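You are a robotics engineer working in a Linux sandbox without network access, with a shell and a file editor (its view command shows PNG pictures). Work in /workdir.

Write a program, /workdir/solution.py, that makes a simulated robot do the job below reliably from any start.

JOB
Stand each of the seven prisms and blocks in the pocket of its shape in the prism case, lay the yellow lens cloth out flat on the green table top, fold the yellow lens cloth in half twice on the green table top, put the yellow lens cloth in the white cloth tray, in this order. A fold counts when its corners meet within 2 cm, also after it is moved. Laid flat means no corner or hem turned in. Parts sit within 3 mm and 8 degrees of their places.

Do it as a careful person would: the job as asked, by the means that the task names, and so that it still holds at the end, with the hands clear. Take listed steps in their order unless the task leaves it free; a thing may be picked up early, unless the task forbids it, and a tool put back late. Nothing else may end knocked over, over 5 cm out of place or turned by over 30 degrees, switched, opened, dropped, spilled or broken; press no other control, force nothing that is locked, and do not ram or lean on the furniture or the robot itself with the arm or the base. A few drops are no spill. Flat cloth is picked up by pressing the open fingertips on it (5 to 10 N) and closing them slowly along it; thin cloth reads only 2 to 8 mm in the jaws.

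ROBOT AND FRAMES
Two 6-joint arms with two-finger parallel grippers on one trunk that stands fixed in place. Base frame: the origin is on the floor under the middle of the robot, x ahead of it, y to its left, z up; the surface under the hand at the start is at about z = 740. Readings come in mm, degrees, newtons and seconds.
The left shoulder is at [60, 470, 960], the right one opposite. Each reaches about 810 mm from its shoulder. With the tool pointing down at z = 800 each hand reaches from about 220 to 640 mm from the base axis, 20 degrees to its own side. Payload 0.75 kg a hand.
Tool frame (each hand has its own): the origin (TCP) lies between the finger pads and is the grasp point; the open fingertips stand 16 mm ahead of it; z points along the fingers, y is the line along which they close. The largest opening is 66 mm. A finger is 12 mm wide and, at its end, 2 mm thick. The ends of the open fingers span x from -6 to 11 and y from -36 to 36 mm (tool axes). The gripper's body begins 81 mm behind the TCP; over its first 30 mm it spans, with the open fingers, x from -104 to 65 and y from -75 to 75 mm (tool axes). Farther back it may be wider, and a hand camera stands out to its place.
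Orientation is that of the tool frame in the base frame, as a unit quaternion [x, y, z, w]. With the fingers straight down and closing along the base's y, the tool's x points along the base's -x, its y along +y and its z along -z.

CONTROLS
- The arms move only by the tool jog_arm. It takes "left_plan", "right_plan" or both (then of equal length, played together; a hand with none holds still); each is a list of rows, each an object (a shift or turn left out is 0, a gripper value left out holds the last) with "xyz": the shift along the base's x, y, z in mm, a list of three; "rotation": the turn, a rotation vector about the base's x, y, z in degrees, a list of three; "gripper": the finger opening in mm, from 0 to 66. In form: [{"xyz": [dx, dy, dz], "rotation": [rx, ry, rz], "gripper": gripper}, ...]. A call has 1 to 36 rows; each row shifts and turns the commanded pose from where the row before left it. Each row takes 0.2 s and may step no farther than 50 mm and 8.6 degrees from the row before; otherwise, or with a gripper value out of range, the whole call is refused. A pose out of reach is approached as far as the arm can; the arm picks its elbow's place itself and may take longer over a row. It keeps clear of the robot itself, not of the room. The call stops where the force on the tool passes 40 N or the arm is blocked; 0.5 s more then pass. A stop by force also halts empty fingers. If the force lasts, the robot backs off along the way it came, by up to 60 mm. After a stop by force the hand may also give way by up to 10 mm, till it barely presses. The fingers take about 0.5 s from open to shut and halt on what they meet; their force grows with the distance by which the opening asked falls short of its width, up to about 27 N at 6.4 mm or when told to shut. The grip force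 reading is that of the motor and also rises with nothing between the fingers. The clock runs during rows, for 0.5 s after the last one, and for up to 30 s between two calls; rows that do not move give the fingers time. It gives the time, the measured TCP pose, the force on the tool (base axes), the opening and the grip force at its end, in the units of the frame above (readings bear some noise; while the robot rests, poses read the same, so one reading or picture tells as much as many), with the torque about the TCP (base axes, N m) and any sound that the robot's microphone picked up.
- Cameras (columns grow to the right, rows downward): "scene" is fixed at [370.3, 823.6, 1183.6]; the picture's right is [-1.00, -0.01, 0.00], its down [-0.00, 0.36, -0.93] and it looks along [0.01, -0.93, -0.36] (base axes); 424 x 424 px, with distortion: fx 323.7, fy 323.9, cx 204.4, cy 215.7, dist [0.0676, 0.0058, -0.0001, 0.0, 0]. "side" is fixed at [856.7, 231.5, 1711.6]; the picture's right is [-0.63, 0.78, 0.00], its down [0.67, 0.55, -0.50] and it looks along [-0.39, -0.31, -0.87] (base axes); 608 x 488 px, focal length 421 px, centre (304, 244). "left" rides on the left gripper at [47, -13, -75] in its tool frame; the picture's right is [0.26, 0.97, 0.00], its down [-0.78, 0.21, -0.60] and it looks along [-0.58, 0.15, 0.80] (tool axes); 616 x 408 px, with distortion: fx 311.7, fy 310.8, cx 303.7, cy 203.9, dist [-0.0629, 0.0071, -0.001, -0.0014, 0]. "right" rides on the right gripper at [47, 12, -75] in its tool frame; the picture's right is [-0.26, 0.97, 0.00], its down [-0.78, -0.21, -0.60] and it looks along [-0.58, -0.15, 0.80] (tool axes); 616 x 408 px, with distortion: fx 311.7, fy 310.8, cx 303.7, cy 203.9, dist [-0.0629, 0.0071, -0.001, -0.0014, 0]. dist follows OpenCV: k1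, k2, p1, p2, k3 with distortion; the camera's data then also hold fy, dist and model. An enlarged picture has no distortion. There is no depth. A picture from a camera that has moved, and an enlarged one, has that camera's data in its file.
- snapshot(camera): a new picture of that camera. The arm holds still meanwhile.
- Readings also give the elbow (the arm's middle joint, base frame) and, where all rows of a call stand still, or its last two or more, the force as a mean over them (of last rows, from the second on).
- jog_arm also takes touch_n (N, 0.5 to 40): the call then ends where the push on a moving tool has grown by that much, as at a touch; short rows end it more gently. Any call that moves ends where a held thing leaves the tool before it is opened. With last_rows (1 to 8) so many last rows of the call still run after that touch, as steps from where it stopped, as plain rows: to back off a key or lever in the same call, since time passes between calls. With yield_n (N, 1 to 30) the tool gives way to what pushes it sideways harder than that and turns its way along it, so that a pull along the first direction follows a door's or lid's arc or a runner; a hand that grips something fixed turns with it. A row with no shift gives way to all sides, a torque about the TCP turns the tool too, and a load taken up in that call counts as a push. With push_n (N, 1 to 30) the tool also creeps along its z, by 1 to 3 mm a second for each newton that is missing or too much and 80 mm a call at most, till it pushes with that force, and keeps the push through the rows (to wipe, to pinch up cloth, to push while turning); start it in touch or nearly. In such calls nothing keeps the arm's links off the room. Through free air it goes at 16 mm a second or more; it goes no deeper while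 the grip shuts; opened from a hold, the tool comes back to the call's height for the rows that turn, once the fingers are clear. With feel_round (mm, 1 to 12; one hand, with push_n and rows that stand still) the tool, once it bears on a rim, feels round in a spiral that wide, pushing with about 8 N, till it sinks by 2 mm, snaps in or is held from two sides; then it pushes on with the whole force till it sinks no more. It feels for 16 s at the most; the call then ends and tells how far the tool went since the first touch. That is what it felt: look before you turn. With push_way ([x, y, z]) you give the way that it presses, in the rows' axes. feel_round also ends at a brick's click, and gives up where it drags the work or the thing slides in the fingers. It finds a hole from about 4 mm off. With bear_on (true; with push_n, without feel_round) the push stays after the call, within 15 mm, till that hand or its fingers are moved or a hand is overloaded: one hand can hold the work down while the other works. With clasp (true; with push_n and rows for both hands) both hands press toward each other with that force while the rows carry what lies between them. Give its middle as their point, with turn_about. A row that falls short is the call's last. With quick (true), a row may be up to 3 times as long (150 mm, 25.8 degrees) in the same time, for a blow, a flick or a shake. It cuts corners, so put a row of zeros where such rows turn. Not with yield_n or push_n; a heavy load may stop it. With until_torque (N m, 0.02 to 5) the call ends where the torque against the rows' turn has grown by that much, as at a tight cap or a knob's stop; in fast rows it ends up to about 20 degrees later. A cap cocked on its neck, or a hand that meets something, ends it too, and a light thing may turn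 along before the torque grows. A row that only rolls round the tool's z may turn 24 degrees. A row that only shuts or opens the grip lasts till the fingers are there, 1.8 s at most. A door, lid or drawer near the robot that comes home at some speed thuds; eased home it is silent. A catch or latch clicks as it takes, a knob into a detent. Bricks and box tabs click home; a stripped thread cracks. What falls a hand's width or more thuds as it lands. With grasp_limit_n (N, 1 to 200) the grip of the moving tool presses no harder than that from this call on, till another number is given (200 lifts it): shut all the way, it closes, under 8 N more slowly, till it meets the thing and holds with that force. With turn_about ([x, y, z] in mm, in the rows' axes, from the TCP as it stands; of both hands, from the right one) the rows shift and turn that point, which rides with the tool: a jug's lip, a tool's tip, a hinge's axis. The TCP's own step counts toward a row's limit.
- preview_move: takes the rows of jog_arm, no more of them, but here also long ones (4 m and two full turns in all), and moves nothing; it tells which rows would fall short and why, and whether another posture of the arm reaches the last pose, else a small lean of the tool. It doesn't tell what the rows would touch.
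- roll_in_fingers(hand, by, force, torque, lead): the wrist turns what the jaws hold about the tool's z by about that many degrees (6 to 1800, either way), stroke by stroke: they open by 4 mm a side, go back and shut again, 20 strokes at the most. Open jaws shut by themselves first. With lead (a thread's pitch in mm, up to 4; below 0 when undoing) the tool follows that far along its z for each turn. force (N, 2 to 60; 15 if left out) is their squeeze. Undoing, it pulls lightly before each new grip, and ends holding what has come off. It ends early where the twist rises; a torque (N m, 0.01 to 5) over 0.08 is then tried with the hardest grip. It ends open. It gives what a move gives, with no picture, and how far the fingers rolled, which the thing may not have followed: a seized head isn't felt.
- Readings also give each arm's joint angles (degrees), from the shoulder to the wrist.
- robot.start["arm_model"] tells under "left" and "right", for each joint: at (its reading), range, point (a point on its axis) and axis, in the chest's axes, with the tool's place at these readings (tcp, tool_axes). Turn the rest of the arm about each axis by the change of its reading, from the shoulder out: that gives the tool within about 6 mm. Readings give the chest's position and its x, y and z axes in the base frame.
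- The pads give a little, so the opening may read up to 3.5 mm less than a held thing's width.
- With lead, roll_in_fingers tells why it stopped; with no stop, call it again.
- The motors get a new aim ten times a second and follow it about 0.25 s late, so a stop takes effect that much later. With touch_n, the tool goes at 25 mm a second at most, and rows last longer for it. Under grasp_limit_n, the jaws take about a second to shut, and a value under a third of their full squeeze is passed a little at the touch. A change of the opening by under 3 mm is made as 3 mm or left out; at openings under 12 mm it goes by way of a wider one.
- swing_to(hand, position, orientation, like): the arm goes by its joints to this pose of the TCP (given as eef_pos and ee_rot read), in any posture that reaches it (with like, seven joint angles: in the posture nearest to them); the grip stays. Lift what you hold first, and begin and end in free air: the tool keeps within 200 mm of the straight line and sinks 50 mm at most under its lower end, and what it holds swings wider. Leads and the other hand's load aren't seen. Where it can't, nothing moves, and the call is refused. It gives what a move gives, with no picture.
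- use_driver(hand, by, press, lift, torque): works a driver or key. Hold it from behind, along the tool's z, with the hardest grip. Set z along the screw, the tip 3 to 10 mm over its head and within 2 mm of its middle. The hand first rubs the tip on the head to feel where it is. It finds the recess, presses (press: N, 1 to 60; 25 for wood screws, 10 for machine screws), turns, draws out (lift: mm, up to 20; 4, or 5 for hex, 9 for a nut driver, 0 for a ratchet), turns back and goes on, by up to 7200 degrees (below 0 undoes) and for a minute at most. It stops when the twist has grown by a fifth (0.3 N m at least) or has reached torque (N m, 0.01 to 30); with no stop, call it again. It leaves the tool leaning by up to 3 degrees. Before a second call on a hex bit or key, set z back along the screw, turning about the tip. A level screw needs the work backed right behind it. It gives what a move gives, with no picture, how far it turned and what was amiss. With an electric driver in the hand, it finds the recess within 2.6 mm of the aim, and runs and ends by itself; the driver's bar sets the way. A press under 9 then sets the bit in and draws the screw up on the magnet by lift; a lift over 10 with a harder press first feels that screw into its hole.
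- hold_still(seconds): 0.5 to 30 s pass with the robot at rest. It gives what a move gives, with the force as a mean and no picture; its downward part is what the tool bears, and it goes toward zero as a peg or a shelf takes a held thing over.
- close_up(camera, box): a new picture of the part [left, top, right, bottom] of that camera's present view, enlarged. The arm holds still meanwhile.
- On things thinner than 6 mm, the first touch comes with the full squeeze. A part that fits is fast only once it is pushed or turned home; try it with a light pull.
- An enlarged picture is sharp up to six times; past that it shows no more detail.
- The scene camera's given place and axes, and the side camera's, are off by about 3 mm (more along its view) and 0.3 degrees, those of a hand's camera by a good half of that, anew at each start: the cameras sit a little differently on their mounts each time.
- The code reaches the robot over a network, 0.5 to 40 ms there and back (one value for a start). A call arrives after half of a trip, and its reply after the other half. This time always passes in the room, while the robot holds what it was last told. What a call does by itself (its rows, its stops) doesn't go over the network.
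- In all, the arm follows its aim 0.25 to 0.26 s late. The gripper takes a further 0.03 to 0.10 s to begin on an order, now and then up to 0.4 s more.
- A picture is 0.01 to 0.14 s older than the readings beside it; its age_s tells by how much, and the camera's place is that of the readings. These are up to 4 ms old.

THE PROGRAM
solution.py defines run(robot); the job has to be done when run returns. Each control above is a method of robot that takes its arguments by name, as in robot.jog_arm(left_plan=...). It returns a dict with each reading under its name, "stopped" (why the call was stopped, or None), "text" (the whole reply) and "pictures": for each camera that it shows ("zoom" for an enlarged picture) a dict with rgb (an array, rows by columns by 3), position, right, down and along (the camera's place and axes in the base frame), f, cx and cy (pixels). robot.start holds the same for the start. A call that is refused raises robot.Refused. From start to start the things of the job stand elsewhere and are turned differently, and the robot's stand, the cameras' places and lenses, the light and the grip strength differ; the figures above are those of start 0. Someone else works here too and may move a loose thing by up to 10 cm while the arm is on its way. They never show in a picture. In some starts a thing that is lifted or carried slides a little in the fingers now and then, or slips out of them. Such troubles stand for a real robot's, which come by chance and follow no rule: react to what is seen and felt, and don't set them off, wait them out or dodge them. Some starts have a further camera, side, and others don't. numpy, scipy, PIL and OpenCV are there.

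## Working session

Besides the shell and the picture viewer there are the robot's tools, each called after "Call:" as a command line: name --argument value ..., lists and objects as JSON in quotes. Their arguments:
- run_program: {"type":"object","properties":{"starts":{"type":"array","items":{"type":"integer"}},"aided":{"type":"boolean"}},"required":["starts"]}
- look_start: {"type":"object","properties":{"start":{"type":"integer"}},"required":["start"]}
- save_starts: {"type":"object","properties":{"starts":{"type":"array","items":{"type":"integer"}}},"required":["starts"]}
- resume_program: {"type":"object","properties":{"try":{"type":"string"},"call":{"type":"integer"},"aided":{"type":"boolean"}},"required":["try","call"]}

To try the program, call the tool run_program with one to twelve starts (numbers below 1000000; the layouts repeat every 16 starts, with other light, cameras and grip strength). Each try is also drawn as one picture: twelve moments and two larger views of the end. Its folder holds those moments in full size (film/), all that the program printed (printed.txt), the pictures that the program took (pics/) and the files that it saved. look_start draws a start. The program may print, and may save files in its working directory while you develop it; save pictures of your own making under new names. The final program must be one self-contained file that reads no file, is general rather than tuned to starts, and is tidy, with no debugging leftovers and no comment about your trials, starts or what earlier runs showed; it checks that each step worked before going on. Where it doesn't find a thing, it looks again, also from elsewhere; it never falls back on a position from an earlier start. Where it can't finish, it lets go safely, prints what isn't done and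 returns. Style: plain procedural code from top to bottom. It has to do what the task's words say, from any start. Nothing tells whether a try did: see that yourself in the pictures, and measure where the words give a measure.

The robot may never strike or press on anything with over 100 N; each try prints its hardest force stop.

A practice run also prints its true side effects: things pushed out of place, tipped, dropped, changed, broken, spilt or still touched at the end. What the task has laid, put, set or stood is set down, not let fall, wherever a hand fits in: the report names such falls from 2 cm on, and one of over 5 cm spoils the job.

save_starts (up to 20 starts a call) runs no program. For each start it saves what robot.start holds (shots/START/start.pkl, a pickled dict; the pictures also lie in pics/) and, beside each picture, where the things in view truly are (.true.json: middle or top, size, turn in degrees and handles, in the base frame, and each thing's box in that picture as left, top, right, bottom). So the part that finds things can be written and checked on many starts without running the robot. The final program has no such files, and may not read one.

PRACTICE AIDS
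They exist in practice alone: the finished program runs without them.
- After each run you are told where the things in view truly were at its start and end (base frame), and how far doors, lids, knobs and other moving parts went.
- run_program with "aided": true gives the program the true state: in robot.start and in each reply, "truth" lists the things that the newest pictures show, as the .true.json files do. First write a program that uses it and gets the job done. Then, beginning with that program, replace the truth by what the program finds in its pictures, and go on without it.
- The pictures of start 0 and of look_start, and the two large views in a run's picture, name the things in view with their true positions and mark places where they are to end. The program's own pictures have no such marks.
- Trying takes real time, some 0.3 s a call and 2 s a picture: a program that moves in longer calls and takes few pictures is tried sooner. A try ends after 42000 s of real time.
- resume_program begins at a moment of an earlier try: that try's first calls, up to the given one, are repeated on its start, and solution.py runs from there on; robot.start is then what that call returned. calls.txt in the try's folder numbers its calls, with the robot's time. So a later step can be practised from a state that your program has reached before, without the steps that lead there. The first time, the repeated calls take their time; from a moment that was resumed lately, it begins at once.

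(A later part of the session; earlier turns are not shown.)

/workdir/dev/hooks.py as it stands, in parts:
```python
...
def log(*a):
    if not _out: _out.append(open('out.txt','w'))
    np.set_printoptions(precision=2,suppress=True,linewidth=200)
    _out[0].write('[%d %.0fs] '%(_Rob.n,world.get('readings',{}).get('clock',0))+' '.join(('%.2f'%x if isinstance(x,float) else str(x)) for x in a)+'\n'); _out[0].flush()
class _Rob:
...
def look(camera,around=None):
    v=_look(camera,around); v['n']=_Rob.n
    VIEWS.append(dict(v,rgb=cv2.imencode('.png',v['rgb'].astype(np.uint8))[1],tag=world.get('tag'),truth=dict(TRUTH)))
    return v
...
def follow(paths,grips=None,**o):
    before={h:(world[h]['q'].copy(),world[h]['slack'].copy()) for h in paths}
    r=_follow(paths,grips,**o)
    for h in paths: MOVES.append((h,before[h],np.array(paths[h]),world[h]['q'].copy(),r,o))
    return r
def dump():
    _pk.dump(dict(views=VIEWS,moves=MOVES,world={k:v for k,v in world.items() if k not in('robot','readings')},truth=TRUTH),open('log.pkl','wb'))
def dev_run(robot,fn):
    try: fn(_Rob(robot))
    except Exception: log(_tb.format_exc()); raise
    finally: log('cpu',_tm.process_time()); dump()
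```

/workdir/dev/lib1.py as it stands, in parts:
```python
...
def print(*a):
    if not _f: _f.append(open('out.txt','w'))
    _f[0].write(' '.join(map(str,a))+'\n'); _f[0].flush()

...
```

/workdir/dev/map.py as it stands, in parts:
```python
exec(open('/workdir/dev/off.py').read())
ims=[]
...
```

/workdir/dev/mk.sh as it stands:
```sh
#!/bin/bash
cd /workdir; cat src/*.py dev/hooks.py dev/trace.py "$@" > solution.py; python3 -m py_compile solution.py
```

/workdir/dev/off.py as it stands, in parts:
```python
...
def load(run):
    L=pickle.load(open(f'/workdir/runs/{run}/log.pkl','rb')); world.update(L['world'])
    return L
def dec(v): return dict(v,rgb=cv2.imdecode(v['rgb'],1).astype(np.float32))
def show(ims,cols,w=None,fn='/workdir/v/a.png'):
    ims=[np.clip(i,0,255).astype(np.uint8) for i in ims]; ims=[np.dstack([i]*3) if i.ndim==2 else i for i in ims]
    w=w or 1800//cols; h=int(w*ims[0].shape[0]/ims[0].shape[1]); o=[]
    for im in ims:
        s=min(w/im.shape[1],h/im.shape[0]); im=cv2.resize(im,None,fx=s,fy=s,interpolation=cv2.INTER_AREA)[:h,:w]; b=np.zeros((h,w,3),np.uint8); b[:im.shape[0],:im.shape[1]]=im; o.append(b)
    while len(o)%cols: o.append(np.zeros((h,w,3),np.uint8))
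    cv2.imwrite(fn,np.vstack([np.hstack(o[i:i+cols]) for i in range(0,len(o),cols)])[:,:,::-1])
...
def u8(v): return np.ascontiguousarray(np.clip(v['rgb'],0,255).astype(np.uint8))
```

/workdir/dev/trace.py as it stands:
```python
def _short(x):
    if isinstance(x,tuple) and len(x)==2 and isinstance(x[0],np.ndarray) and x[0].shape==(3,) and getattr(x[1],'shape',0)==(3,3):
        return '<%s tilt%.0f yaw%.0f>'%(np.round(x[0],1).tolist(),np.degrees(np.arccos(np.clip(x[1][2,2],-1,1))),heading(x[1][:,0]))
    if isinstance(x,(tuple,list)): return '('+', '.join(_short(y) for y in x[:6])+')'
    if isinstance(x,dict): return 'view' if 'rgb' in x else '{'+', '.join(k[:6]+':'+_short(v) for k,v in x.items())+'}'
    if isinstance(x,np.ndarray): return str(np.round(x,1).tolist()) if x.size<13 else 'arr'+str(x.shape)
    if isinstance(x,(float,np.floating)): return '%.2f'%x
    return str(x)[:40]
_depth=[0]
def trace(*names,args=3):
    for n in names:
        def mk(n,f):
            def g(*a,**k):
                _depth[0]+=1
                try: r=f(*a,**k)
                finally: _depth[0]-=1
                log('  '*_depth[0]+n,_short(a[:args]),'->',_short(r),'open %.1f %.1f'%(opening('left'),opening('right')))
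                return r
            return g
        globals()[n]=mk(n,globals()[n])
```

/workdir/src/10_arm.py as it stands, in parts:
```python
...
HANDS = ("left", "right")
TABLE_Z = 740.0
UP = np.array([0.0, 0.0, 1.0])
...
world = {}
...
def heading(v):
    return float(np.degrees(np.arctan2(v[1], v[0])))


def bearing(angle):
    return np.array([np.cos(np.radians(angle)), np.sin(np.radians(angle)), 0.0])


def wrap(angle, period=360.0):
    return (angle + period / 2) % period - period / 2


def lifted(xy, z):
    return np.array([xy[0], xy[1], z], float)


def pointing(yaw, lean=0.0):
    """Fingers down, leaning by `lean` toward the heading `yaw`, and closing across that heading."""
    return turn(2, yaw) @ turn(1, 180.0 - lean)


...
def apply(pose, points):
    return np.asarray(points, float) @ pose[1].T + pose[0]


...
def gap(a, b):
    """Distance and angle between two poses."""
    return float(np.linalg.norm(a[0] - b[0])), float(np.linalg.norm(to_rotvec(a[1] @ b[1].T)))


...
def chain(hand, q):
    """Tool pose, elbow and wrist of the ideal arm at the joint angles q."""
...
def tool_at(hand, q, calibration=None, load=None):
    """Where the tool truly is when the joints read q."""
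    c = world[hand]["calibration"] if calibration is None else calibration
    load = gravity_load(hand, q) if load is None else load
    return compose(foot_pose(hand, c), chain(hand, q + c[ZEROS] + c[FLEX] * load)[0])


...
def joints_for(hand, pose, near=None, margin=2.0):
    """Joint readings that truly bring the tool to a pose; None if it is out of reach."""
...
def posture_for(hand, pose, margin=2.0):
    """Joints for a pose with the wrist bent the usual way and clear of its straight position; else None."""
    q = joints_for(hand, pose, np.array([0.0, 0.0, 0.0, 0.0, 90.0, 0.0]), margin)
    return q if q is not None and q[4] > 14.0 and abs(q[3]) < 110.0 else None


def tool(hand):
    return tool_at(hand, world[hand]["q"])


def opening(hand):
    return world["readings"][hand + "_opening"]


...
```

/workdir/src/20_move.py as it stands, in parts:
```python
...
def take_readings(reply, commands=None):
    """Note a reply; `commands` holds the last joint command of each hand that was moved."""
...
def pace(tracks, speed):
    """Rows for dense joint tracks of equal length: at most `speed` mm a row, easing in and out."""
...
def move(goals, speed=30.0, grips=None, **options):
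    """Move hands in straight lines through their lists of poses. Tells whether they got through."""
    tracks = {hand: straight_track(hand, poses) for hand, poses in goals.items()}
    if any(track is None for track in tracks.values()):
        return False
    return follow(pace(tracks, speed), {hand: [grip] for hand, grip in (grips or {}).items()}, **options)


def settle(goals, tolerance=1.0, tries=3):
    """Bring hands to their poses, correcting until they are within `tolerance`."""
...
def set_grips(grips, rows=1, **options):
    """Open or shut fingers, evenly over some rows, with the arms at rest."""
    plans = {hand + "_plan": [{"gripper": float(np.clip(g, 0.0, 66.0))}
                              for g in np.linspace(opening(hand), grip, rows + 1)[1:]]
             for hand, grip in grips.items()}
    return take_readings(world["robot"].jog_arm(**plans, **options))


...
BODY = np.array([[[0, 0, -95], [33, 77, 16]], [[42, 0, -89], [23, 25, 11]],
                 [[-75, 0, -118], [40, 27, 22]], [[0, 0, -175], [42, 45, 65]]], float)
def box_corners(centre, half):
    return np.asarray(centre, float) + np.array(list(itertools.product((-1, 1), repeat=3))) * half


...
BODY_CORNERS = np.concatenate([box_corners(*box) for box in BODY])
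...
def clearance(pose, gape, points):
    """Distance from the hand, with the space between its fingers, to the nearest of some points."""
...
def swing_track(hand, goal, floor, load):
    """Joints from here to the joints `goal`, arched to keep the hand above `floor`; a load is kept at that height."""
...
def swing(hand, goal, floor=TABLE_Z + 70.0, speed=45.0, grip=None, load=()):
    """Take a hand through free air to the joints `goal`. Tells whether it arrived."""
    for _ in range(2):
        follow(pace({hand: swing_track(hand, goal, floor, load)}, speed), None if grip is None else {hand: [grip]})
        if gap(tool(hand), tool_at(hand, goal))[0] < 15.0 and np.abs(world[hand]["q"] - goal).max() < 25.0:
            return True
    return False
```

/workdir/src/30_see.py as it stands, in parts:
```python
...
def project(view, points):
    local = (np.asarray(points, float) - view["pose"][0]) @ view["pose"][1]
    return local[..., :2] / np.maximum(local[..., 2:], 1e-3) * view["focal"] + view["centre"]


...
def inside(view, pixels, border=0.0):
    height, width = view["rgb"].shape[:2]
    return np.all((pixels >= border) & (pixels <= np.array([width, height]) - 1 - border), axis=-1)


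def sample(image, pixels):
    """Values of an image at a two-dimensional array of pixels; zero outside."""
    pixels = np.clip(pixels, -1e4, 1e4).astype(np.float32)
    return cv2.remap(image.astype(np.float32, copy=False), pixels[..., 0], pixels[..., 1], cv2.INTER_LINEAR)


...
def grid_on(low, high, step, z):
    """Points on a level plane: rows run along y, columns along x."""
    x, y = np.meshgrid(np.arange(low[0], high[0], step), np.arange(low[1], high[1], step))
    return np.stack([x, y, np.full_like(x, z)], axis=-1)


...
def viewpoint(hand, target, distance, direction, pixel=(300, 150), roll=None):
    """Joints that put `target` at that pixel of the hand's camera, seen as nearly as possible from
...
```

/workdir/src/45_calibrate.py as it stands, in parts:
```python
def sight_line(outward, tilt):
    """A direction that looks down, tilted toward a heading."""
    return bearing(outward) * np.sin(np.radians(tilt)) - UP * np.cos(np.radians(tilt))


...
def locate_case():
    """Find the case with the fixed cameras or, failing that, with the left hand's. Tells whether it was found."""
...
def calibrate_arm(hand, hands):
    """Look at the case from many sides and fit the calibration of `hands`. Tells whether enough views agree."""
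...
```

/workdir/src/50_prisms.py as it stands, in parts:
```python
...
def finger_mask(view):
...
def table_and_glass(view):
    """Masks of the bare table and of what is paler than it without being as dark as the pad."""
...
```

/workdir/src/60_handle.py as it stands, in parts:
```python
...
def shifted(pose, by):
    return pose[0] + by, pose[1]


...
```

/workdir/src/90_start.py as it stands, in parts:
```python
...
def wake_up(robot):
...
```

View /workdir/v/a.png

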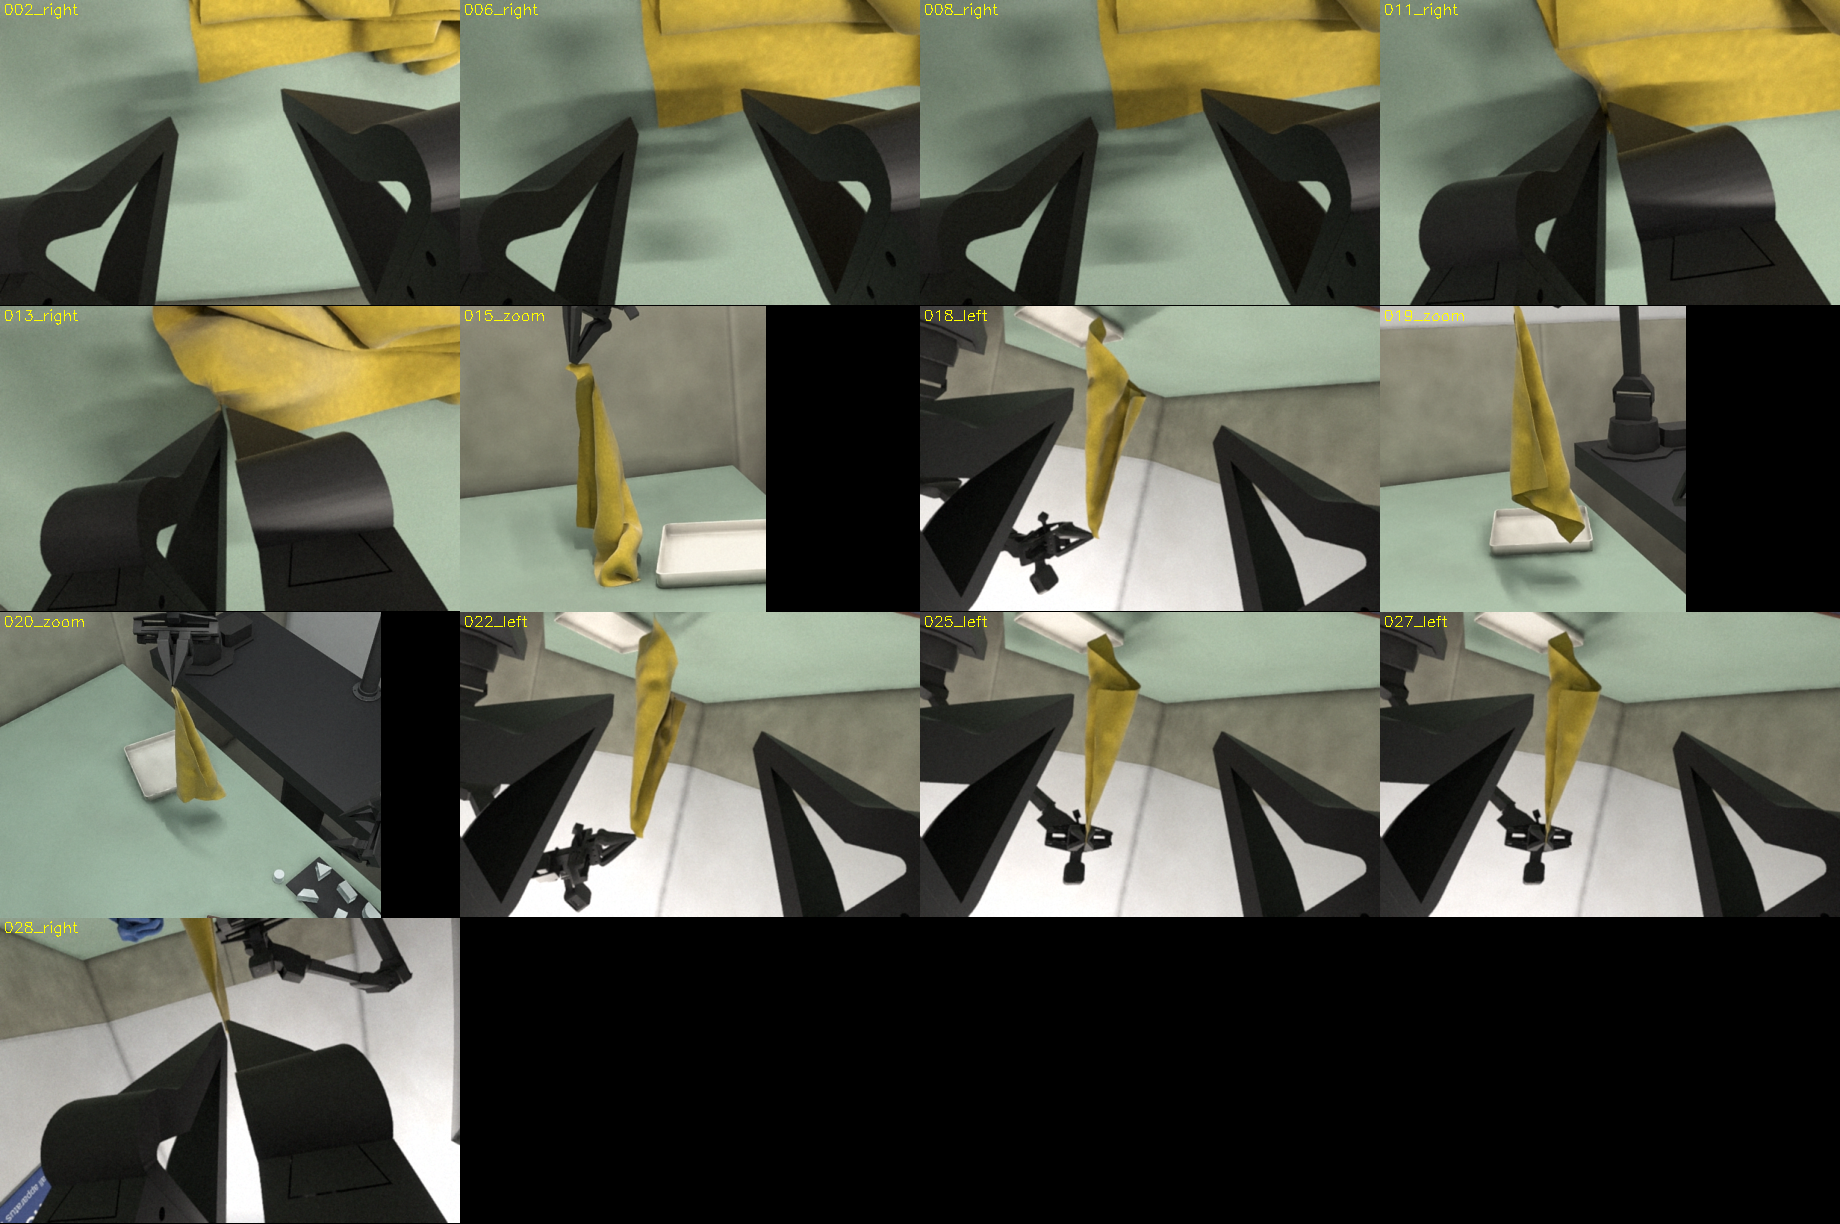

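```bash
cd /workdir; sed -n 58,84p src/50_prisms.py
cat > src/70_cloth.py <<'E'


# ---------------------------------------------------------------- seeing the cloth

CLOTH_SIDE = 300.0
MAP_STEP = 2.0
MAP = grid_on((150, -900), (950, 560), MAP_STEP, TABLE_Z + 1.5)


def cloth_mask(view):
    r, g, b = np.moveaxis(cv2.GaussianBlur(view["rgb"], (0, 0), 0.6) + 4.0, -1, 0).clip(1.0)
    return (r * g > 3.0 * b * b) & (r > 0.9 * g) & (r < 1.55 * g) & (g > 35) & ~finger_mask(view)


def largest_patch(mask):
    labels, count = ndimage.label(mask)
    return labels == 1 + np.bincount(labels.ravel(), minlength=2)[1:].argmax()


def on_map(points):
    """Map cells (column, row) of points."""
    return (np.asarray(points, float)[..., :2] - MAP[0, 0, :2]) / MAP_STEP


def outline_of(region):
    """Points round a region of the map, counter-clockwise and 2 mm apart."""
    contours = cv2.findContours(region.astype(np.uint8), cv2.RETR_EXTERNAL, cv2.CHAIN_APPROX_NONE)[0]
    line = max(contours, key=len)[::-1, 0] * MAP_STEP + MAP[0, 0, :2]
    line = ndimage.gaussian_filter1d(line, 0.8, axis=0, mode="wrap")
    line = np.r_[line, line[:1]]
    marks = np.r_[0.0, np.cumsum(np.linalg.norm(np.diff(line, axis=0), axis=1))]
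    return np.array([np.interp(np.arange(0.0, marks[-1] - 1.0, 2.0), marks, axis) for axis in line.T]).T


def watching(hand, target, distance=470.0, tilt=18.0, side=0.0):
    outward = heading(target - world[hand]["shoulder"]) + side
    return viewpoint(hand, lifted(target, TABLE_Z), distance, sight_line(outward, tilt), (310, 130), outward)


def swing_all(goals, floor=TABLE_Z + 70.0, grip=66.0):
    """Take hands through free air to their joints, together."""
    tracks = {hand: swing_track(hand, q, floor, ()) for hand, q in goals.items()}
    follow(pace(tracks, 45.0), {hand: [grip] for hand in goals})
    return all(gap(tool(hand), tool_at(hand, q))[0] < 15.0 or swing(hand, q, floor) for hand, q in goals.items())


def chart(views):
    """Maps of the cloth, of the bare table, and of what has been seen at all."""
    yellow, green, seen = (np.zeros(MAP.shape[:2], np.float32) for _ in range(3))
    for view in views:
        pixels = project(view, MAP)
        usable = inside(view, pixels, 2.0) & (sample(finger_mask(view), pixels) < 0.1)
        yellow += usable * sample(cloth_mask(view), pixels)
        green += usable * sample(table_and_glass(view)[0], pixels)
        seen += usable
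    return ndimage.binary_fill_holes(largest_patch(yellow > np.maximum(0.4, 1.1 * green))), green > 0.4, seen > 0


def corners_along(outline):
    """The convex corners of an outline: (index, place, inward bisector, angle)."""
    def angles(reach):
        ahead, behind = np.roll(outline, -reach, axis=0) - outline, np.roll(outline, reach, axis=0) - outline
        return np.degrees(np.arctan2(behind[:, 1], behind[:, 0]) - np.arctan2(ahead[:, 1], ahead[:, 0])) % 360, ahead

    wide, ahead = angles(14)
    blunt = wide + angles(6)[0]
    peaks = np.flatnonzero((blunt == ndimage.minimum_filter1d(blunt, 21, mode="wrap")) & (wide < 150))
    return [(k, outline[k], bearing(heading(ahead[k]) + wide[k] / 2)[:2], wide[k]) for k in peaks]
E
cat > src/80_fold.py <<'E'


# ---------------------------------------------------------------- handling the cloth

TIP = np.array([0.0, 0.0, 16.0])
PINCH_GAPE = 40.0
# The heading that each hand's fingers lean toward when its mate is on its inner side.
INWARD = {"left": -90.0, "right": 90.0}


def tip(hand):
    return apply(tool(hand), TIP)


def tip_pose(point, yaw, lean):
    """The pose that puts the fingertips over a point, their lowest edge at its height."""
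    R = pointing(yaw, lean)
    return point + UP * 6.0 * abs(R[2, 0]) - R @ TIP, R


def effort(hand, pose):
    """Joints for a pose and how awkward they are; (None, inf) out of reach."""
    q = posture_for(hand, pose)
    if q is None:
        return None, np.inf
    return q, 1.5 * max(0.0, 48.0 - q[2]) + max(0.0, 40.0 - q[4]) + 0.1 * abs(q[3]) + 0.3 * max(0.0, abs(q[5]) - 100.0)


def arm_points(hand, q):
    """Points on a hand's body and its forearm."""
    pose, (_, elbow, wrist) = tool_at(hand, q), chain(hand, q)
    forearm = [box_corners(point, [25.0] * 3) for point in np.linspace(wrist, elbow, 6)]
    return np.concatenate([apply(pose, BODY_CORNERS), apply(pose, BODY[:, 0]), [apply(pose, TIP)], *forearm])


def apart(joints):
    """How much room two hands at these joints leave each other."""
    if len(joints) < 2:
        return np.inf
    return min(clearance(tool_at(a, joints[a]), PINCH_GAPE, arm_points(b, joints[b])) for a, b in (HANDS, HANDS[::-1]))


def stances(hand, point, yaws, leans):
    """Ways to have the fingertips at a point, the best first: (cost, yaw, lean, joints). `yaws` holds (yaw, cost)."""
    ways = []
    for (yaw, cost), lean in itertools.product(yaws, leans):
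        q, awkward = effort(hand, tip_pose(point, yaw, lean))
        if q is not None:
            ways.append((cost + awkward + 0.25 * abs(lean - 15.0), yaw, lean, q))
    return sorted(ways, key=lambda way: way[0])


def joint_stance(options):
    """The best choice from each hand's stances that keeps the hands apart: (cost, {hand: stance}), or None."""
    choices = sorted(itertools.product(*(ways[:14] for ways in options.values())), key=lambda c: sum(w[0] for w in c))
    for choice in choices[:80]:
        if apart({hand: way[3] for hand, way in zip(options, choice)}) > 35.0:
            return sum(way[0] for way in choice), dict(zip(options, choice))
    return None


def pinch_stances(hand, corner, inward, across=None):
    """Stances for pinching a corner with one fingertip on it and one beside it, if possible closing along `across`."""
    yaws = []
    for off, side in itertools.product((-48, -32, -16, 0, 16, 32, 48), (-90, 90)):
        closing = heading(inward) + off
        yaws.append((closing + side, 0.4 * abs(off if across is None else wrap(closing - across, 180.0))))
    return stances(hand, pinch_point(corner, inward), yaws, (0, 15, 30, 40, 47))


def pinch_point(corner, inward):
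    return lifted(corner + 13.0 * inward, TABLE_Z)


def has_cloth(hand):
    return opening(hand) > 0.8


def pinch(points, chosen):
    """Press the open fingertips on the cloth at these points and close them. Tells whether all hands have it."""
    def poses(height):
        return {hand: tip_pose(points[hand] + height * UP, *chosen[hand][1:3]) for hand in points}

    over = {hand: joints_for(hand, shifted(pose, -55.0 * pose[1][:, 2]), chosen[hand][3])
            for hand, pose in poses(8.0).items()}
    if any(q is None for q in over.values()) or not swing_all(over, TABLE_Z + 50.0, PINCH_GAPE):
        return False
    move({hand: [pose] for hand, pose in poses(8.0).items()}, 15.0)
    settle(poses(4.0), 1.5)
    move({hand: [pose] for hand, pose in poses(-3.0).items()}, 4.0)
    rows = [{"gripper": float(g)} for g in np.r_[[PINCH_GAPE] * 3, np.linspace(PINCH_GAPE, 0.0, 9)[1:], 0.0]]
    take_readings(world["robot"].jog_arm(push_n=7.0, push_way=[0, 0, -1], **{hand + "_plan": rows for hand in points}))
    for hand in points:
        world[hand]["stance"] = chosen[hand][1:3]
    return all(has_cloth(hand) for hand in points)


def lead(ways, yaws, speed=25.0, **options):
    """Lead the fingertips through points, near the headings wished for, leaning the hands as their reach needs."""
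    poses, last = {hand: [] for hand in ways}, {hand: world[hand]["stance"] for hand in ways}
    for k in range(len(next(iter(ways.values())))):
        choices = {}
        for hand, way in ways.items():
            most = 47.0 + 0.4 * (way[k][2] - TABLE_Z)
            near = [(last[hand][0] + off, 0.15 * abs(off) + 0.4 * abs(wrap(last[hand][0] + off - yaws[hand][k])))
                    for off in (-30, -20, -10, -4, 0, 4, 10, 20, 30)]
            leans = [last[hand][1] + by for by in (-20, -10, -4, 0, 4, 10, 20) if -20 < last[hand][1] + by < min(most, 85)]
            choices[hand] = sorted([(cost + 0.15 * abs(lean - last[hand][1]), yaw, lean, q)
                                    for cost, yaw, lean, q in stances(hand, way[k], near, leans)], key=lambda w: w[0])
        chosen = joint_stance(choices)
        if chosen is None:
            return False
        for hand, way in ways.items():
            last[hand] = chosen[1][hand][1:3]
            poses[hand].append(tip_pose(way[k], *last[hand]))
    for hand in ways:
        world[hand]["stance"] = last[hand]
    return move(poses, speed, **options)


def release(hands, gape=24.0):
    set_grips({hand: gape for hand in hands}, 3)
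    move({hand: [shifted(tool(hand), -50.0 * tool(hand)[1][:, 2])] for hand in hands}, 10.0)
E
cat >> dev/hooks.py <<'E'
CKPT={}
def checkpoint(name):
    w={k:v for k,v in world.items() if k not in('robot','surveyed','lenses')}
    w['readings']={k:v for k,v in w['readings'].items() if k not in('pictures','truth')}
    w['lenses']={c:dict(v,rgb=v['rgb'].shape) for c,v in world['lenses'].items()}
    CKPT[name]=(_Rob.n,_pk.dumps(w)); log('CHECKPOINT',name,_Rob.n)
def restore(robot,blob):
    import base64,zlib
    n,b=_pk.loads(zlib.decompress(base64.b64decode(blob))); world.update(_pk.loads(b)); _Rob.n=n; world['robot']=robot
    for v in world['lenses'].values(): v['rgb']=np.zeros(v['rgb'],np.float32)
E
sed -i 's/truth=TRUTH),open/truth=TRUTH,ckpt=CKPT),open/' dev/hooks.py
cat > dev/blob.py <<'E'
import sys,pickle,zlib,base64
c=pickle.load(open(f'/workdir/runs/{sys.argv[1]}/log.pkl','rb'))['ckpt'][sys.argv[2]]
open('/workdir/dev/_blob.py','w').write('BLOB=%r\n'%base64.b64encode(zlib.compress(pickle.dumps(c))).decode()); print('call',c[0])
E
cat > dev/e20.py <<'E'
trace('calibrate_arm','pinch','swing_all','lead',args=0)
def own():
    t=TRUTH.get('yellow lens cloth'); return t and (np.array(t['own_corners']).astype(int).tolist(),t['lies_open'],t['top_z'])
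def rest(hand): return posture_for(hand,(world[hand]['shoulder']+[280,0,60],pointing(0,15)))
def watch(target,hands=HANDS):
    goals={h:watching(h,target) for h in hands}; goals={h:q for h,q in goals.items() if q is not None}
    swing_all(goals); world['tag']='watch'; views=[look(h) for h in goals]; world['tag']=None
    cloth,green,seen=chart(views); o=outline_of(cloth); log('watch area',cloth.sum()*4/9e4,own())
    return o,corners_along(o)
def forces(): return np.array([world['readings'][h+'_force'] for h in HANDS]).round(1).tolist()
def main(robot):
    wake_up(robot); locate_case(); swing('right',rest('right'),grip=66.)
    calibrate_arm('left',['left']); swing('left',rest('left')); calibrate_arm('right',['left','right'])
    log([round(s['misfit'],1) for s in world['sightings']]); checkpoint('cal')
    yc=TRUTH['white cloth tray']['centre'][1]/2+TRUTH['black pad']['centre'][1]/2-5
    o,cs=watch(np.array(TRUTH['yellow lens cloth']['centre']),['right'])
    log([(c[1].round().tolist(),round(c[3])) for c in cs])
    A=np.array(TRUTH['yellow lens cloth']['own_corners'])[:,:2]; A=A[A[:,1].argmin()]
    c=min(cs,key=lambda c:np.linalg.norm(c[1]-A))
    ch=joint_stance({'right':pinch_stances('right',c[1],c[2])}); log(_short(ch))
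    pinch({'right':pinch_point(c[1],c[2])},ch[1]); look('right')
    p=tip('right'); pts=[p+[0,0,100],p+[0,0,200],p+[0,0,320],[p[0]-20,p[1]+80,1160],[540,(p[1]+yc)/2,1170],[520,yc-90,1170],[560,yc-40,1170],[550,yc-30,1100],[480,yc-20,1000],[400,yc,900],[320,yc,810],[250,yc,750]]
    lead({'right':np.array(pts,float)},{'right':[45]*len(pts)}); log(forces()); look('right'); release(['right'])
    for it in range(3):
        o,cs=watch(np.array([430,yc,740.])); checkpoint('w%d'%it)
        log([(c[1].round().tolist(),round(c[3])) for c in cs])
        T=np.array(TRUTH['yellow lens cloth']['own_corners'])[:,:2]; best=[]
        for a,b in itertools.permutations(cs,2):
            d=np.linalg.norm(a[1]-b[1])
            if 170<d<345: best.append((0.3*abs(d-295)+0.5*abs(a[3]-90)+0.5*abs(b[3]-90),a,b))
        best.sort(key=lambda x:x[0]); pick_=None
        for s,a,b in best[:10]:
            ac=heading(a[1]-b[1])+90
            ch=joint_stance({'left':pinch_stances('left',a[1],a[2],ac),'right':pinch_stances('right',b[1],b[2],ac)})
            if ch and (pick_ is None or s+0.2*ch[0]<pick_[0]): pick_=(s+0.2*ch[0],a,b,ch[1])
        if not pick_: log('no pair'); return
        _,a,b,ch=pick_; log('pair',a[1],b[1],_short(ch))
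        ok=pinch({'left':pinch_point(a[1],a[2]),'right':pinch_point(b[1],b[2])},ch); log(forces(),tip('left'),tip('right')); look('left'); look('right')
        if not ok: release(HANDS); continue
        pl,pr=tip('left'),tip('right'); m=(pl+pr)/2; d=np.linalg.norm(pl-pr); h0=heading(pl-pr)
        def bars(L):
            return {'left':np.array([lifted(c,z)+bearing(h)*w/2 for c,z,h,w in L]),'right':np.array([lifted(c,z)-bearing(h)*w/2 for c,z,h,w in L])},{'left':[h-180 for c,z,h,w in L],'right':[h for c,z,h,w in L]}
        top=np.array([480,yc,0.]); dh=wrap(90-h0)
        lead(*bars([(m+(top-m)*t,z,h0+dh*t,d) for t,z in((0,800),(.1,880),(.3,960),(.55,1030),(.8,1080),(1,1100))]))
        look('left'); look('right')
        for k in range(16):
            d+=8; lead(*bars([(top,1100,90,d)]),speed=10.); real=np.linalg.norm(tip('left')-tip('right'))
            log('stretch',d,real,forces(),opening('left'),opening('right'))
            if d-real>9 or not(has_cloth('left') and has_cloth('right')): break
        look('left'); look('right'); d=real-6
        lead(*bars([([x,yc],z,90,d) for x,z in((540,1100),(600,1100),(600,1060),(540,1000),(470,940),(400,870),(330,800),(270,755),(250,745))]))
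        look('left'); release(HANDS)
    watch(np.array([430,yc,740.])); checkpoint('end')
def run(robot): dev_run(robot,main)
E
dev/mk.sh dev/e20.py
```

```text
        return np.zeros_like(greenish), np.zeros_like(greenish)
    fade, light = 1 - green / np.median(green[greenish]), g / np.median(g[greenish])
    neutral = np.abs(blue - np.median(blue[greenish])) < 0.25
    glass = neutral & (fade > 0.2) & (fade < 1.4) & ((light > 0.55) | ((fade < 0.8) & (light > 0.3)))
    return neutral & (fade <= 0.2) & (light > 0.3), glass


def share_seen(views, masks, points):
    """For each point: the share of the views that show it in their mask, and how many views show it at all."""
    votes, count = 0.0, 0.0
    for view, mask in zip(views, masks):
        pixels = project(view, points)
        free = ~finger_mask(view)
        votes, count = votes + sample(mask & free, pixels), count + sample(free, pixels)
    return votes / np.maximum(count, 0.5), count


def glass_spots(views, z):
    """Places at the height z where the views agree on a pale thing of a prism's size; the surest first."""
    grid = grid_on((190, -250), (850, 950), 2.0, z)
    share, count = share_seen(views, [table_and_glass(view)[1] for view in views], grid)
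    labels, found = ndimage.label(ndimage.binary_opening((share > 0.62) & (count > 1.5), np.ones((4, 4))))
    blobs = [labels == k + 1 for k in range(found)]
    blobs.sort(key=lambda blob: -share[blob].mean())
    return [grid[blob].mean(axis=0) for blob in blobs if 120 < 4 * blob.sum() < 3200]
```

Call:
run_program --starts '[1,7,12]' --aided true

```text
start 1: the program ran to its end; ended at 100 s after 53 calls; force stops 0; side effects: none; picture: runs/020_start1/film.png
truly, at the start (base frame, mm): prism case middle [589.0, 359.0, 749.0], turned -54.0 degrees; triangular prism middle [312.0, 317.0, 761.0], turned -65.0 degrees; half round block middle [307.0, 475.0, 761.0], turned -98.0 degrees; right angle prism middle [387.0, 527.0, 761.0], turned 12.0 degrees; oblong block middle [303.0, 395.0, 761.0], turned -10.0 degrees; round rod lens middle [398.0, 250.0, 755.0], turned 97.0 degrees; splitter cube middle [365.0, 428.0, 761.0], turned -70.0 degrees; trapezoid prism middle [383.0, 337.0, 761.0], turned 130.0 degrees; yellow lens cloth middle [562.0, -253.0, 755.0], its own corners [[566.0, -176.0, 741.0], [595.0, -231.0, 742.0], [619.0, -382.0, 741.0], [512.0, -257.0, 745.0]], 23% lying open; green table top top [635.0, 350.0, 740.0], turned -90.0 degrees; white cloth tray inside top [383.0, -244.0, 743.0], turned -106.0 degrees; white cloth tray middle [383.0, -244.0, 752.0], turned -106.0 degrees; black pad middle [335.0, 400.0, 743.0], turned -90.0 degrees
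truly, at the end (base frame, mm): prism case middle [589.0, 359.0, 749.0], turned -54.0 degrees; triangular prism middle [312.0, 317.0, 761.0], turned -65.0 degrees; half round block middle [307.0, 475.0, 761.0], turned -98.0 degrees; right angle prism middle [387.0, 527.0, 761.0], turned 12.0 degrees; oblong block middle [303.0, 395.0, 761.0], turned -10.0 degrees; round rod lens middle [398.0, 250.0, 755.0], turned 97.0 degrees; splitter cube middle [365.0, 428.0, 761.0], turned -70.0 degrees; trapezoid prism middle [383.0, 337.0, 761.0], turned 130.0 degrees; yellow lens cloth middle [568.0, -267.0, 753.0], its own corners [[556.0, -187.0, 741.0], [599.0, -230.0, 741.0], [630.0, -395.0, 741.0], [518.0, -277.0, 741.0]], 25% lying open; green table top top [635.0, 350.0, 740.0], turned -90.0 degrees; white cloth tray inside top [383.0, -244.0, 743.0], turned -106.0 degrees; white cloth tray middle [383.0, -244.0, 752.0], turned -106.0 degrees; black pad middle [335.0, 400.0, 743.0], turned -90.0 degrees

start 7: the program ran to its end; ended at 235 s after 151 calls; force stops 1, the hardest at 40 N; side effects: none; picture: runs/020_start7/film.png
truly, at the start (base frame, mm): prism case middle [563.0, 272.0, 749.0], turned 98.0 degrees; triangular prism middle [318.0, 314.0, 761.0], turned -59.0 degrees; half round block middle [296.0, 469.0, 761.0], turned -92.0 degrees; right angle prism middle [358.0, 486.0, 761.0], turned -74.0 degrees; oblong block middle [300.0, 374.0, 761.0], turned -44.0 degrees; round rod lens middle [384.0, 281.0, 761.0], turned 101.0 degrees; splitter cube middle [359.0, 429.0, 761.0], turned -64.0 degrees; trapezoid prism middle [365.0, 367.0, 761.0], turned -96.0 degrees; yellow lens cloth middle [584.0, -218.0, 763.0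], its own corners [[542.0, -127.0, 741.0], [592.0, -215.0, 740.0], [653.0, -335.0, 741.0], [535.0, -246.0, 741.0]], 20% lying open; green table top top [635.0, 350.0, 740.0], turned -90.0 degrees; white cloth tray inside top [376.0, -202.0, 743.0], turned -100.0 degrees; black pad middle [332.0, 398.0, 743.0], turned -84.0 degrees; white cloth tray middle [376.0, -202.0, 752.0], turned -100.0 degrees
truly, at the end (base frame, mm): prism case middle [576.0, 268.0, 749.0], turned 100.0 degrees; triangular prism middle [318.0, 314.0, 761.0], turned -59.0 degrees; half round block middle [296.0, 469.0, 761.0], turned -92.0 degrees; right angle prism middle [358.0, 486.0, 761.0], turned -74.0 degrees; oblong block middle [300.0, 374.0, 761.0], turned -44.0 degrees; round rod lens middle [384.0, 281.0, 761.0], turned 101.0 degrees; splitter cube middle [359.0, 429.0, 761.0], turned -64.0 degrees; trapezoid prism middle [365.0, 367.0, 761.0], turned -96.0 degrees; yellow lens cloth middle [472.0, 107.0, 753.0], its own corners [[494.0, 98.0, 742.0], [492.0, 192.0, 745.0], [472.0, -21.0, 756.0], [450.0, 19.0, 741.0]], 24% lying open; green table top top [635.0, 350.0, 740.0], turned -90.0 degrees; white cloth tray inside top [376.0, -202.0, 743.0], turned -100.0 degrees; white cloth tray middle [376.0, -202.0, 752.0], turned -100.0 degrees; black pad middle [332.0, 398.0, 743.0], turned -84.0 degrees

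start 12: the program ran to its end; ended at 92 s after 52 calls; force stops 0; side effects: none; picture: runs/020_start12/film.png
truly, at the start (base frame, mm): prism case middle [587.0, 369.0, 749.0], turned -179.0 degrees; triangular prism middle [310.0, 313.0, 761.0], turned -63.0 degrees; half round block middle [300.0, 470.0, 761.0], turned -96.0 degrees; right angle prism middle [359.0, 538.0, 758.0], turned 113.0 degrees; oblong block middle [295.0, 407.0, 761.0], turned -81.0 degrees; round rod lens middle [365.0, 305.0, 761.0], turned -88.0 degrees; splitter cube middle [360.0, 425.0, 761.0], turned -68.0 degrees; trapezoid prism middle [361.0, 363.0, 761.0], turned -100.0 degrees; yellow lens cloth middle [609.0, -305.0, 758.0], its own corners [[552.0, -225.0, 741.0], [629.0, -269.0, 741.0], [699.0, -425.0, 741.0], [553.0, -307.0, 763.0]], 22% lying open; green table top top [635.0, 350.0, 740.0], turned -90.0 degrees; white cloth tray inside top [359.0, -247.0, 743.0], turned -84.0 degrees; white cloth tray middle [359.0, -247.0, 752.0], turned -84.0 degrees; black pad middle [331.0, 396.0, 743.0], turned -88.0 degrees
truly, at the end (base frame, mm): prism case middle [587.0, 369.0, 749.0], turned -179.0 degrees; triangular prism middle [310.0, 313.0, 761.0], turned -63.0 degrees; half round block middle [300.0, 470.0, 761.0], turned -96.0 degrees; right angle prism middle [359.0, 538.0, 758.0], turned 113.0 degrees; oblong block middle [295.0, 407.0, 761.0], turned -81.0 degrees; round rod lens middle [365.0, 305.0, 761.0], turned -88.0 degrees; splitter cube middle [360.0, 425.0, 761.0], turned -68.0 degrees; trapezoid prism middle [361.0, 363.0, 761.0], turned -100.0 degrees; yellow lens cloth middle [617.0, -318.0, 754.0], its own corners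 [[543.0, -214.0, 741.0], [635.0, -273.0, 741.0], [749.0, -418.0, 741.0], [566.0, -333.0, 758.0]], 27% lying open; green table top top [635.0, 350.0, 740.0], turned -90.0 degrees; white cloth tray inside top [359.0, -247.0, 743.0], turned -84.0 degrees; white cloth tray middle [359.0, -247.0, 752.0], turned -84.0 degrees; black pad middle [331.0, 396.0, 743.0], turned -88.0 degrees
```

```bash
cd /workdir; for s in 1 12; do cut -c1-260 runs/020_start$s/out.txt; done; cut -c1-230 runs/020_start7/out.txt | grep -v swing_all | grep -v "lead ()  *-> True" | head -90
```

```text
[21 32s] calibrate_arm () -> True open 66.0 66.0
[36 58s] calibrate_arm () -> True open 66.0 66.0
[36 58s] [np.float64(1.7), np.float64(2.3), np.float64(1.0), np.float64(2.6), np.float64(1.5), np.float64(1.8), np.float64(1.6), np.float64(2.4), np.float64(1.9), np.float64(5.5), np.float64(5.8), np.float64(1.6), np.float64(2.0), np.float64(2.4), np.float64(2
[36 58s] CHECKPOINT cal 36
[38 62s] swing_all () -> True open 66.0 66.0
[39 62s] watch area 0.21 ([[566, -176, 741], [595, -231, 742], [619, -382, 741], [512, -257, 745]], 0.23, 793.0)
[39 62s] [([613.0, -386.0], 84), ([622.0, -188.0], 135), ([607.0, -157.0], 102), ([561.0, -172.0], 149), ([536.0, -387.0], 101)]
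[39 62s] (1.27, {right:(1.27, 47.83, 15, [7.0, 47.3, 77.4, 12.7, 43.7, -50.2])})
[40 65s]   swing_all () -> True open 66.0 40.0
[44 82s] pinch () -> False open 66.0 0.0
[47 94s] lead () -> True open 66.0 0.0
[47 94s] [[8.2, 0.1, 2.6], [-0.8, -5.0, 3.1]]
[51 100s] swing_all () -> True open 66.0 66.0
[53 100s] watch area 0.17 ([[556, -187, 741], [599, -230, 741], [630, -395, 741], [518, -277, 741]], 0.25, 788.0)
[53 100s] CHECKPOINT w0 53
[53 100s] [([616.0, -402.0], 74), ([616.0, -191.0], 115), ([553.0, -186.0], 122), ([517.0, -301.0], 77)]
[53 100s] no pair
[53 100s] cpu 3.35
[21 32s] calibrate_arm () -> True open 65.9 65.9
[36 58s] calibrate_arm () -> True open 65.9 65.9
[36 58s] [np.float64(2.9), np.float64(1.8), np.float64(2.0), np.float64(1.4), np.float64(3.2), np.float64(1.3), np.float64(3.0), np.float64(1.6), np.float64(1.8), np.float64(4.5), np.float64(4.5), np.float64(2.7), np.float64(1.7), np.float64(2.4), np.float64(4
[36 58s] CHECKPOINT cal 36
[37 61s] swing_all () -> True open 65.9 65.9
[38 61s] watch area 0.19 ([[552, -225, 741], [629, -269, 741], [699, -425, 741], [553, -307, 763]], 0.22, 807.0)
[38 61s] [([711.0, -424.0], 91), ([656.0, -284.0], 137), ([623.0, -228.0], 131), ([603.0, -210.0], 125), ([560.0, -226.0], 107), ([560.0, -315.0], 106), ([673.0, -436.0], 118)]
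[38 61s] (13.17, {right:(13.17, 45.42, 30, [-2.8, 60.1, 53.8, 30.2, 49.7, -63.0])})
[39 64s]   swing_all () -> True open 65.9 40.0
[43 72s] pinch () -> False open 65.9 0.0
[46 85s] lead () -> True open 65.9 0.0
[46 85s] [[9.1, 2.1, 4.0], [1.3, 3.7, 3.5]]
[50 92s] swing_all () -> True open 65.9 65.9
[52 92s] watch area 0.22 ([[543, -214, 741], [635, -273, 741], [749, -418, 741], [566, -333, 758]], 0.27, 801.0)
[52 92s] CHECKPOINT w0 52
[52 92s] [([700.0, -435.0], 102), ([741.0, -412.0], 69), ([672.0, -310.0], 140), ([659.0, -296.0], 68), ([598.0, -212.0], 134), ([553.0, -212.0], 81), ([572.0, -304.0], 133), ([586.0, -330.0], 130), ([571.0, -351.0], 86)]
[52 92s] no pair
[52 92s] cpu 3.39
[21 31s] calibrate_arm () -> True open 66.0 66.0
[41 71s] calibrate_arm () -> True open 66.0 66.0
[41 71s] [np.float64(1.9), np.float64(1.7), np.float64(0.3), np.float64(1.8), np.float64(1.6), np.float64(1.9), np.float64(1.6), np.float64(1.3), np.float64(1.3), np.float64(5.6), np.float64(2.9), np.float64(1.8), np.float64(2.4),
[41 71s] CHECKPOINT cal 41
[43 79s] watch area 0.19 ([[542, -127, 741], [592, -215, 740], [653, -335, 741], [535, -246, 741]], 0.2, 808.0)
[43 79s] [([655.0, -332.0], 93), ([640.0, -189.0], 136), ([637.0, -109.0], 90), ([553.0, -127.0], 38), ([562.0, -161.0], 134), ([544.0, -251.0], 124), ([596.0, -349.0], 106)]
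[43 79s] (2.33, {right:(2.33, 65.06, 15, [6.2, 58.9, 52.8, 23.3, 62.3, -60.7])})
[48 89s] pinch () -> True open 66.0 1.7
[51 102s] [[9.1, 1.1, 3.6], [8.1, 6.9, 11.1]]
[57 108s] watch area 0.43 ([[440, 87, 741], [497, 79, 741], [253, -24, 741], [351, 96, 741]], 0.45, 782.0)
[57 108s] CHECKPOINT w0 57
[57 108s] [([262.0, -22.0], 94), ([510.0, 51.0], 132), ([528.0, 135.0], 142), ([504.0, 171.0], 31), ([326.0, 158.0], 149), ([241.0, 115.0], 112)]
[57 108s] pair [509.54  50.57] [262.05 -21.91] {left:(2.13, 14.48, 15, [47.5, 60.6, 50.0, -13.9, 63.6, 66.9]), right:(1.23, 16.97, 15, [67.5, 40.2, 90.8, -9.7, 43.0, 68.1])}
[64 122s] pinch () -> True open 1.7 1.7
[64 122s] [[-8.3, 10.3, 10.8], [-1.2, -3.9, 11.9]] [508.18  55.4  744.47] [271.42   0.78 743.81]
[70 129s] stretch 250.97 230.43 [[-14.9, -10.1, -10.5], [18.1, 29.2, 7.9]] 1.70 1.70
[72 129s] lead () -> False open 1.7 1.7
[78 137s] watch area 0.24 ([[489, 92, 743], [482, 189, 750], [463, -25, 765], [436, 12, 741]], 0.24, 791.0)
[78 137s] CHECKPOINT w1 78
[78 137s] [([523.0, -14.0], 103), ([536.0, 143.0], 141), ([534.0, 160.0], 121), ([504.0, 207.0], 139), ([474.0, 238.0], 86), ([452.0, -27.0], 111)]
[78 137s] pair [474.36 237.83] [523.08 -14.49] {left:(15.29, -50.44, 0, [30.4, 41.8, 86.9, 0.9, 51.7, -21.1]), right:(13.55, 85.91, 30, [35.4, 61.3, 51.9, 38.0, 51.0, -61.9])}
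[85 146s] STOPPED jog_arm stopped in row 10 (left hand): the held thing left the tool; the commanded pose is now the measured one
[85 154s] pinch () -> True open 5.8 5.1
[85 154s] [[2.7, -0.2, 5.0], [-10.6, -7.7, 1.6]] [475.14 225.82 741.52] [514.34  -0.19 745.77]
[91 160s] stretch 237.42 236.43 [[17.3, -7.7, 7.5], [19.9, 12.5, 8.4]] 4.40 5.10
[92 161s] stretch 245.42 245.56 [[14.1, -6.1, 4.7], [15.6, 9.7, 5.4]] 4.40 5.10
[93 162s] stretch 253.42 256.51 [[17.7, -8.6, 9.1], [-17.7, -9.2, -9.3]] 4.40 5.10
[94 164s] stretch 261.42 259.59 [[-5.4, 1.6, -2.5], [20.8, 12.6, 8.2]] 4.40 5.10
[95 164s] stretch 269.42 271.56 [[17.2, -8.1, 9.1], [20.2, 11.2, 8.3]] 4.40 5.10
[96 165s] stretch 277.42 281.71 [[-14.3, 4.3, -8.8], [19.4, 11.5, 6.7]] 4.40 5.10
[97 166s] stretch 285.42 288.83 [[-15.0, 6.3, -9.6], [-17.6, -8.1, -8.4]] 4.40 5.10
[98 167s] stretch 293.42 294.50 [[15.8, -6.8, 7.3], [-18.2, -8.4, -9.5]] 4.40 5.10
[99 168s] stretch 301.42 302.23 [[17.5, -7.7, 8.7], [20.8, 11.0, 8.0]] 4.40 5.10
[100 169s] stretch 309.42 310.41 [[0.8, -1.1, -6.1], [20.2, 10.2, 8.8]] 4.40 5.10
[101 170s] stretch 317.42 319.24 [[18.0, -7.6, 8.7], [20.0, 10.1, 7.9]] 4.40 5.10
[102 171s] stretch 325.42 327.34 [[15.4, -6.4, 6.6], [20.3, 10.0, 6.9]] 4.40 5.10
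[103 172s] stretch 333.42 337.48 [[17.3, -6.6, 8.7], [-17.6, -8.9, -9.5]] 4.40 5.10
[104 173s] stretch 341.42 341.03 [[7.8, -3.1, 0.9], [-17.8, -9.1, -9.5]] 4.40 5.10
[105 174s] stretch 349.42 348.77 [[17.1, -6.2, 8.0], [20.5, 10.9, 7.6]] 4.40 5.10
[106 175s] stretch 357.42 359.48 [[4.7, -2.8, -0.9], [18.8, 11.2, 8.2]] 4.40 5.10
[115 187s] watch area 0.25 ([[492, 96, 742], [489, 181, 751], [484, -20, 754], [447, 17, 741]], 0.24, 790.0)
[115 187s] CHECKPOINT w2 115
[115 187s] [([532.0, -3.0], 109), ([545.0, 144.0], 108), ([506.0, 227.0], 47), ([484.0, 249.0], 90), ([458.0, -25.0], 97)]
[115 187s] pair [483.51 248.59] [458.32 -25.16] {left:(17.45, -61.22, 0, [28.8, 41.9, 86.8, 0.9, 51.8, -33.4]), right:(13.88, 105.01, 15, [40.7, 62.3, 45.7, 23.3, 67.0, -65.2])}
[119 194s] STOPPED jog_arm stopped in row 4 (left hand): the force on the tool passed its limit at 40 N (the readings are from after the stop); the commanded pose is now the mea
[121 197s] STOPPED jog_arm stopped in row 10 (right hand): the held thing left the tool; the commanded pose is now the measured one
[121 200s] pinch () -> True open 4.4 5.8
[121 200s] [[2.3, -0.8, 4.0], [-8.9, -7.5, 1.8]] [486.56 232.42 742.  ] [472.31  -5.97 743.99]
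[127 207s] stretch 246.82 246.67 [[17.8, -7.9, 10.5], [17.6, 9.8, 4.9]] 4.40 4.10
[128 208s] stretch 254.82 256.69 [[10.4, -4.1, 4.6], [19.2, 11.9, 6.9]] 4.40 4.10
[129 209s] stretch 262.82 264.07 [[17.2, -8.2, 6.2], [17.1, 10.2, 3.9]] 4.40 4.10
[130 210s] stretch 270.82 272.48 [[16.7, -7.7, 9.0], [14.4, 9.0, 3.0]] 4.40 4.10
[131 211s] stretch 278.82 280.56 [[-14.7, 6.9, -10.4], [19.3, 10.8, 6.7]] 4.40 4.10
[132 212s] stretch 286.82 289.09 [[16.7, -8.1, 8.1], [-17.4, -9.9, -9.4]] 4.40 4.10
[133 213s] stretch 294.82 295.59 [[16.2, -7.1, 7.5], [-14.6, -6.8, -8.4]] 4.40 4.10
[134 214s] stretch 302.82 304.97 [[5.6, -3.4, -1.3], [17.7, 11.0, 5.7]] 4.40 4.10
[135 215s] stretch 310.82 314.60 [[19.2, -7.3, 9.2], [19.4, 11.0, 8.0]] 4.40 4.10
[136 216s] stretch 318.82 320.72 [[6.5, -3.8, 1.1], [7.7, 4.3, 4.3]] 4.40 4.10
[137 217s] stretch 326.82 326.35 [[16.9, -7.0, 9.5], [-0.6, 1.3, -7.2]] 4.40 4.10
[138 218s] stretch 334.82 337.86 [[5.8, -3.2, -1.6], [-17.3, -9.0, -9.8]] 4.40 4.10
[139 219s] stretch 342.82 343.78 [[-11.5, 3.0, -7.7], [20.9, 11.0, 8.6]] 4.40 4.10
[140 220s] stretch 350.82 352.30 [[16.1, -6.7, 7.8], [19.4, 10.2, 6.9]] 4.40 4.10
[141 220s] stretch 358.82 359.79 [[16.1, -6.4, 8.3], [19.3, 10.1, 7.7]] 4.40 4.10
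[142 222s] stretch 366.82 367.02 [[17.1, -5.7, 7.9], [17.6, 7.9, 5.8]] 4.40 4.10
[151 235s] watch area 0.24 ([[494, 98, 742], [492, 192, 745], [472, -21, 756], [450, 19, 741]], 0.24, 791.0)
[151 235s] CHECKPOINT end 151
[151 235s] cpu 7.44
```

```bash
cd /workdir; cat > dev/cv.py <<'E'
# cv.py out cols width run:from:to ...   (views from the log, non-calibration)
exec(open('/workdir/dev/off.py').read())
cols,w=int(sys.argv[1]),int(sys.argv[2]); ims=[]
for spec in sys.argv[3:]:
    run,a,b=spec.split(':'); L=load(run)
    for v in L['views']:
        if int(a)<=v['n']<=int(b):
            im=u8(dec(v)); cv2.putText(im,'%s %d %s'%(run[4:],v['n'],v['camera']),(5,22),0,.7,(255,0,255),2); ims.append(im)
show(ims,cols,w); print(len(ims))
E
python3 dev/cv.py 4 460 020_start1:39:47 020_start12:38:46 020_start7:43:78; grep -n "^4[0-5]" runs/020_start1/calls.txt | cut -c1-200
```

```text
18
40:40 64.6 s jog_arm
41:41 66.4 s jog_arm
42:42 67.3 s jog_arm
43:43 68.7 s jog_arm
44:44 82.2 s jog_arm
45:45 82.2 s snapshot
```

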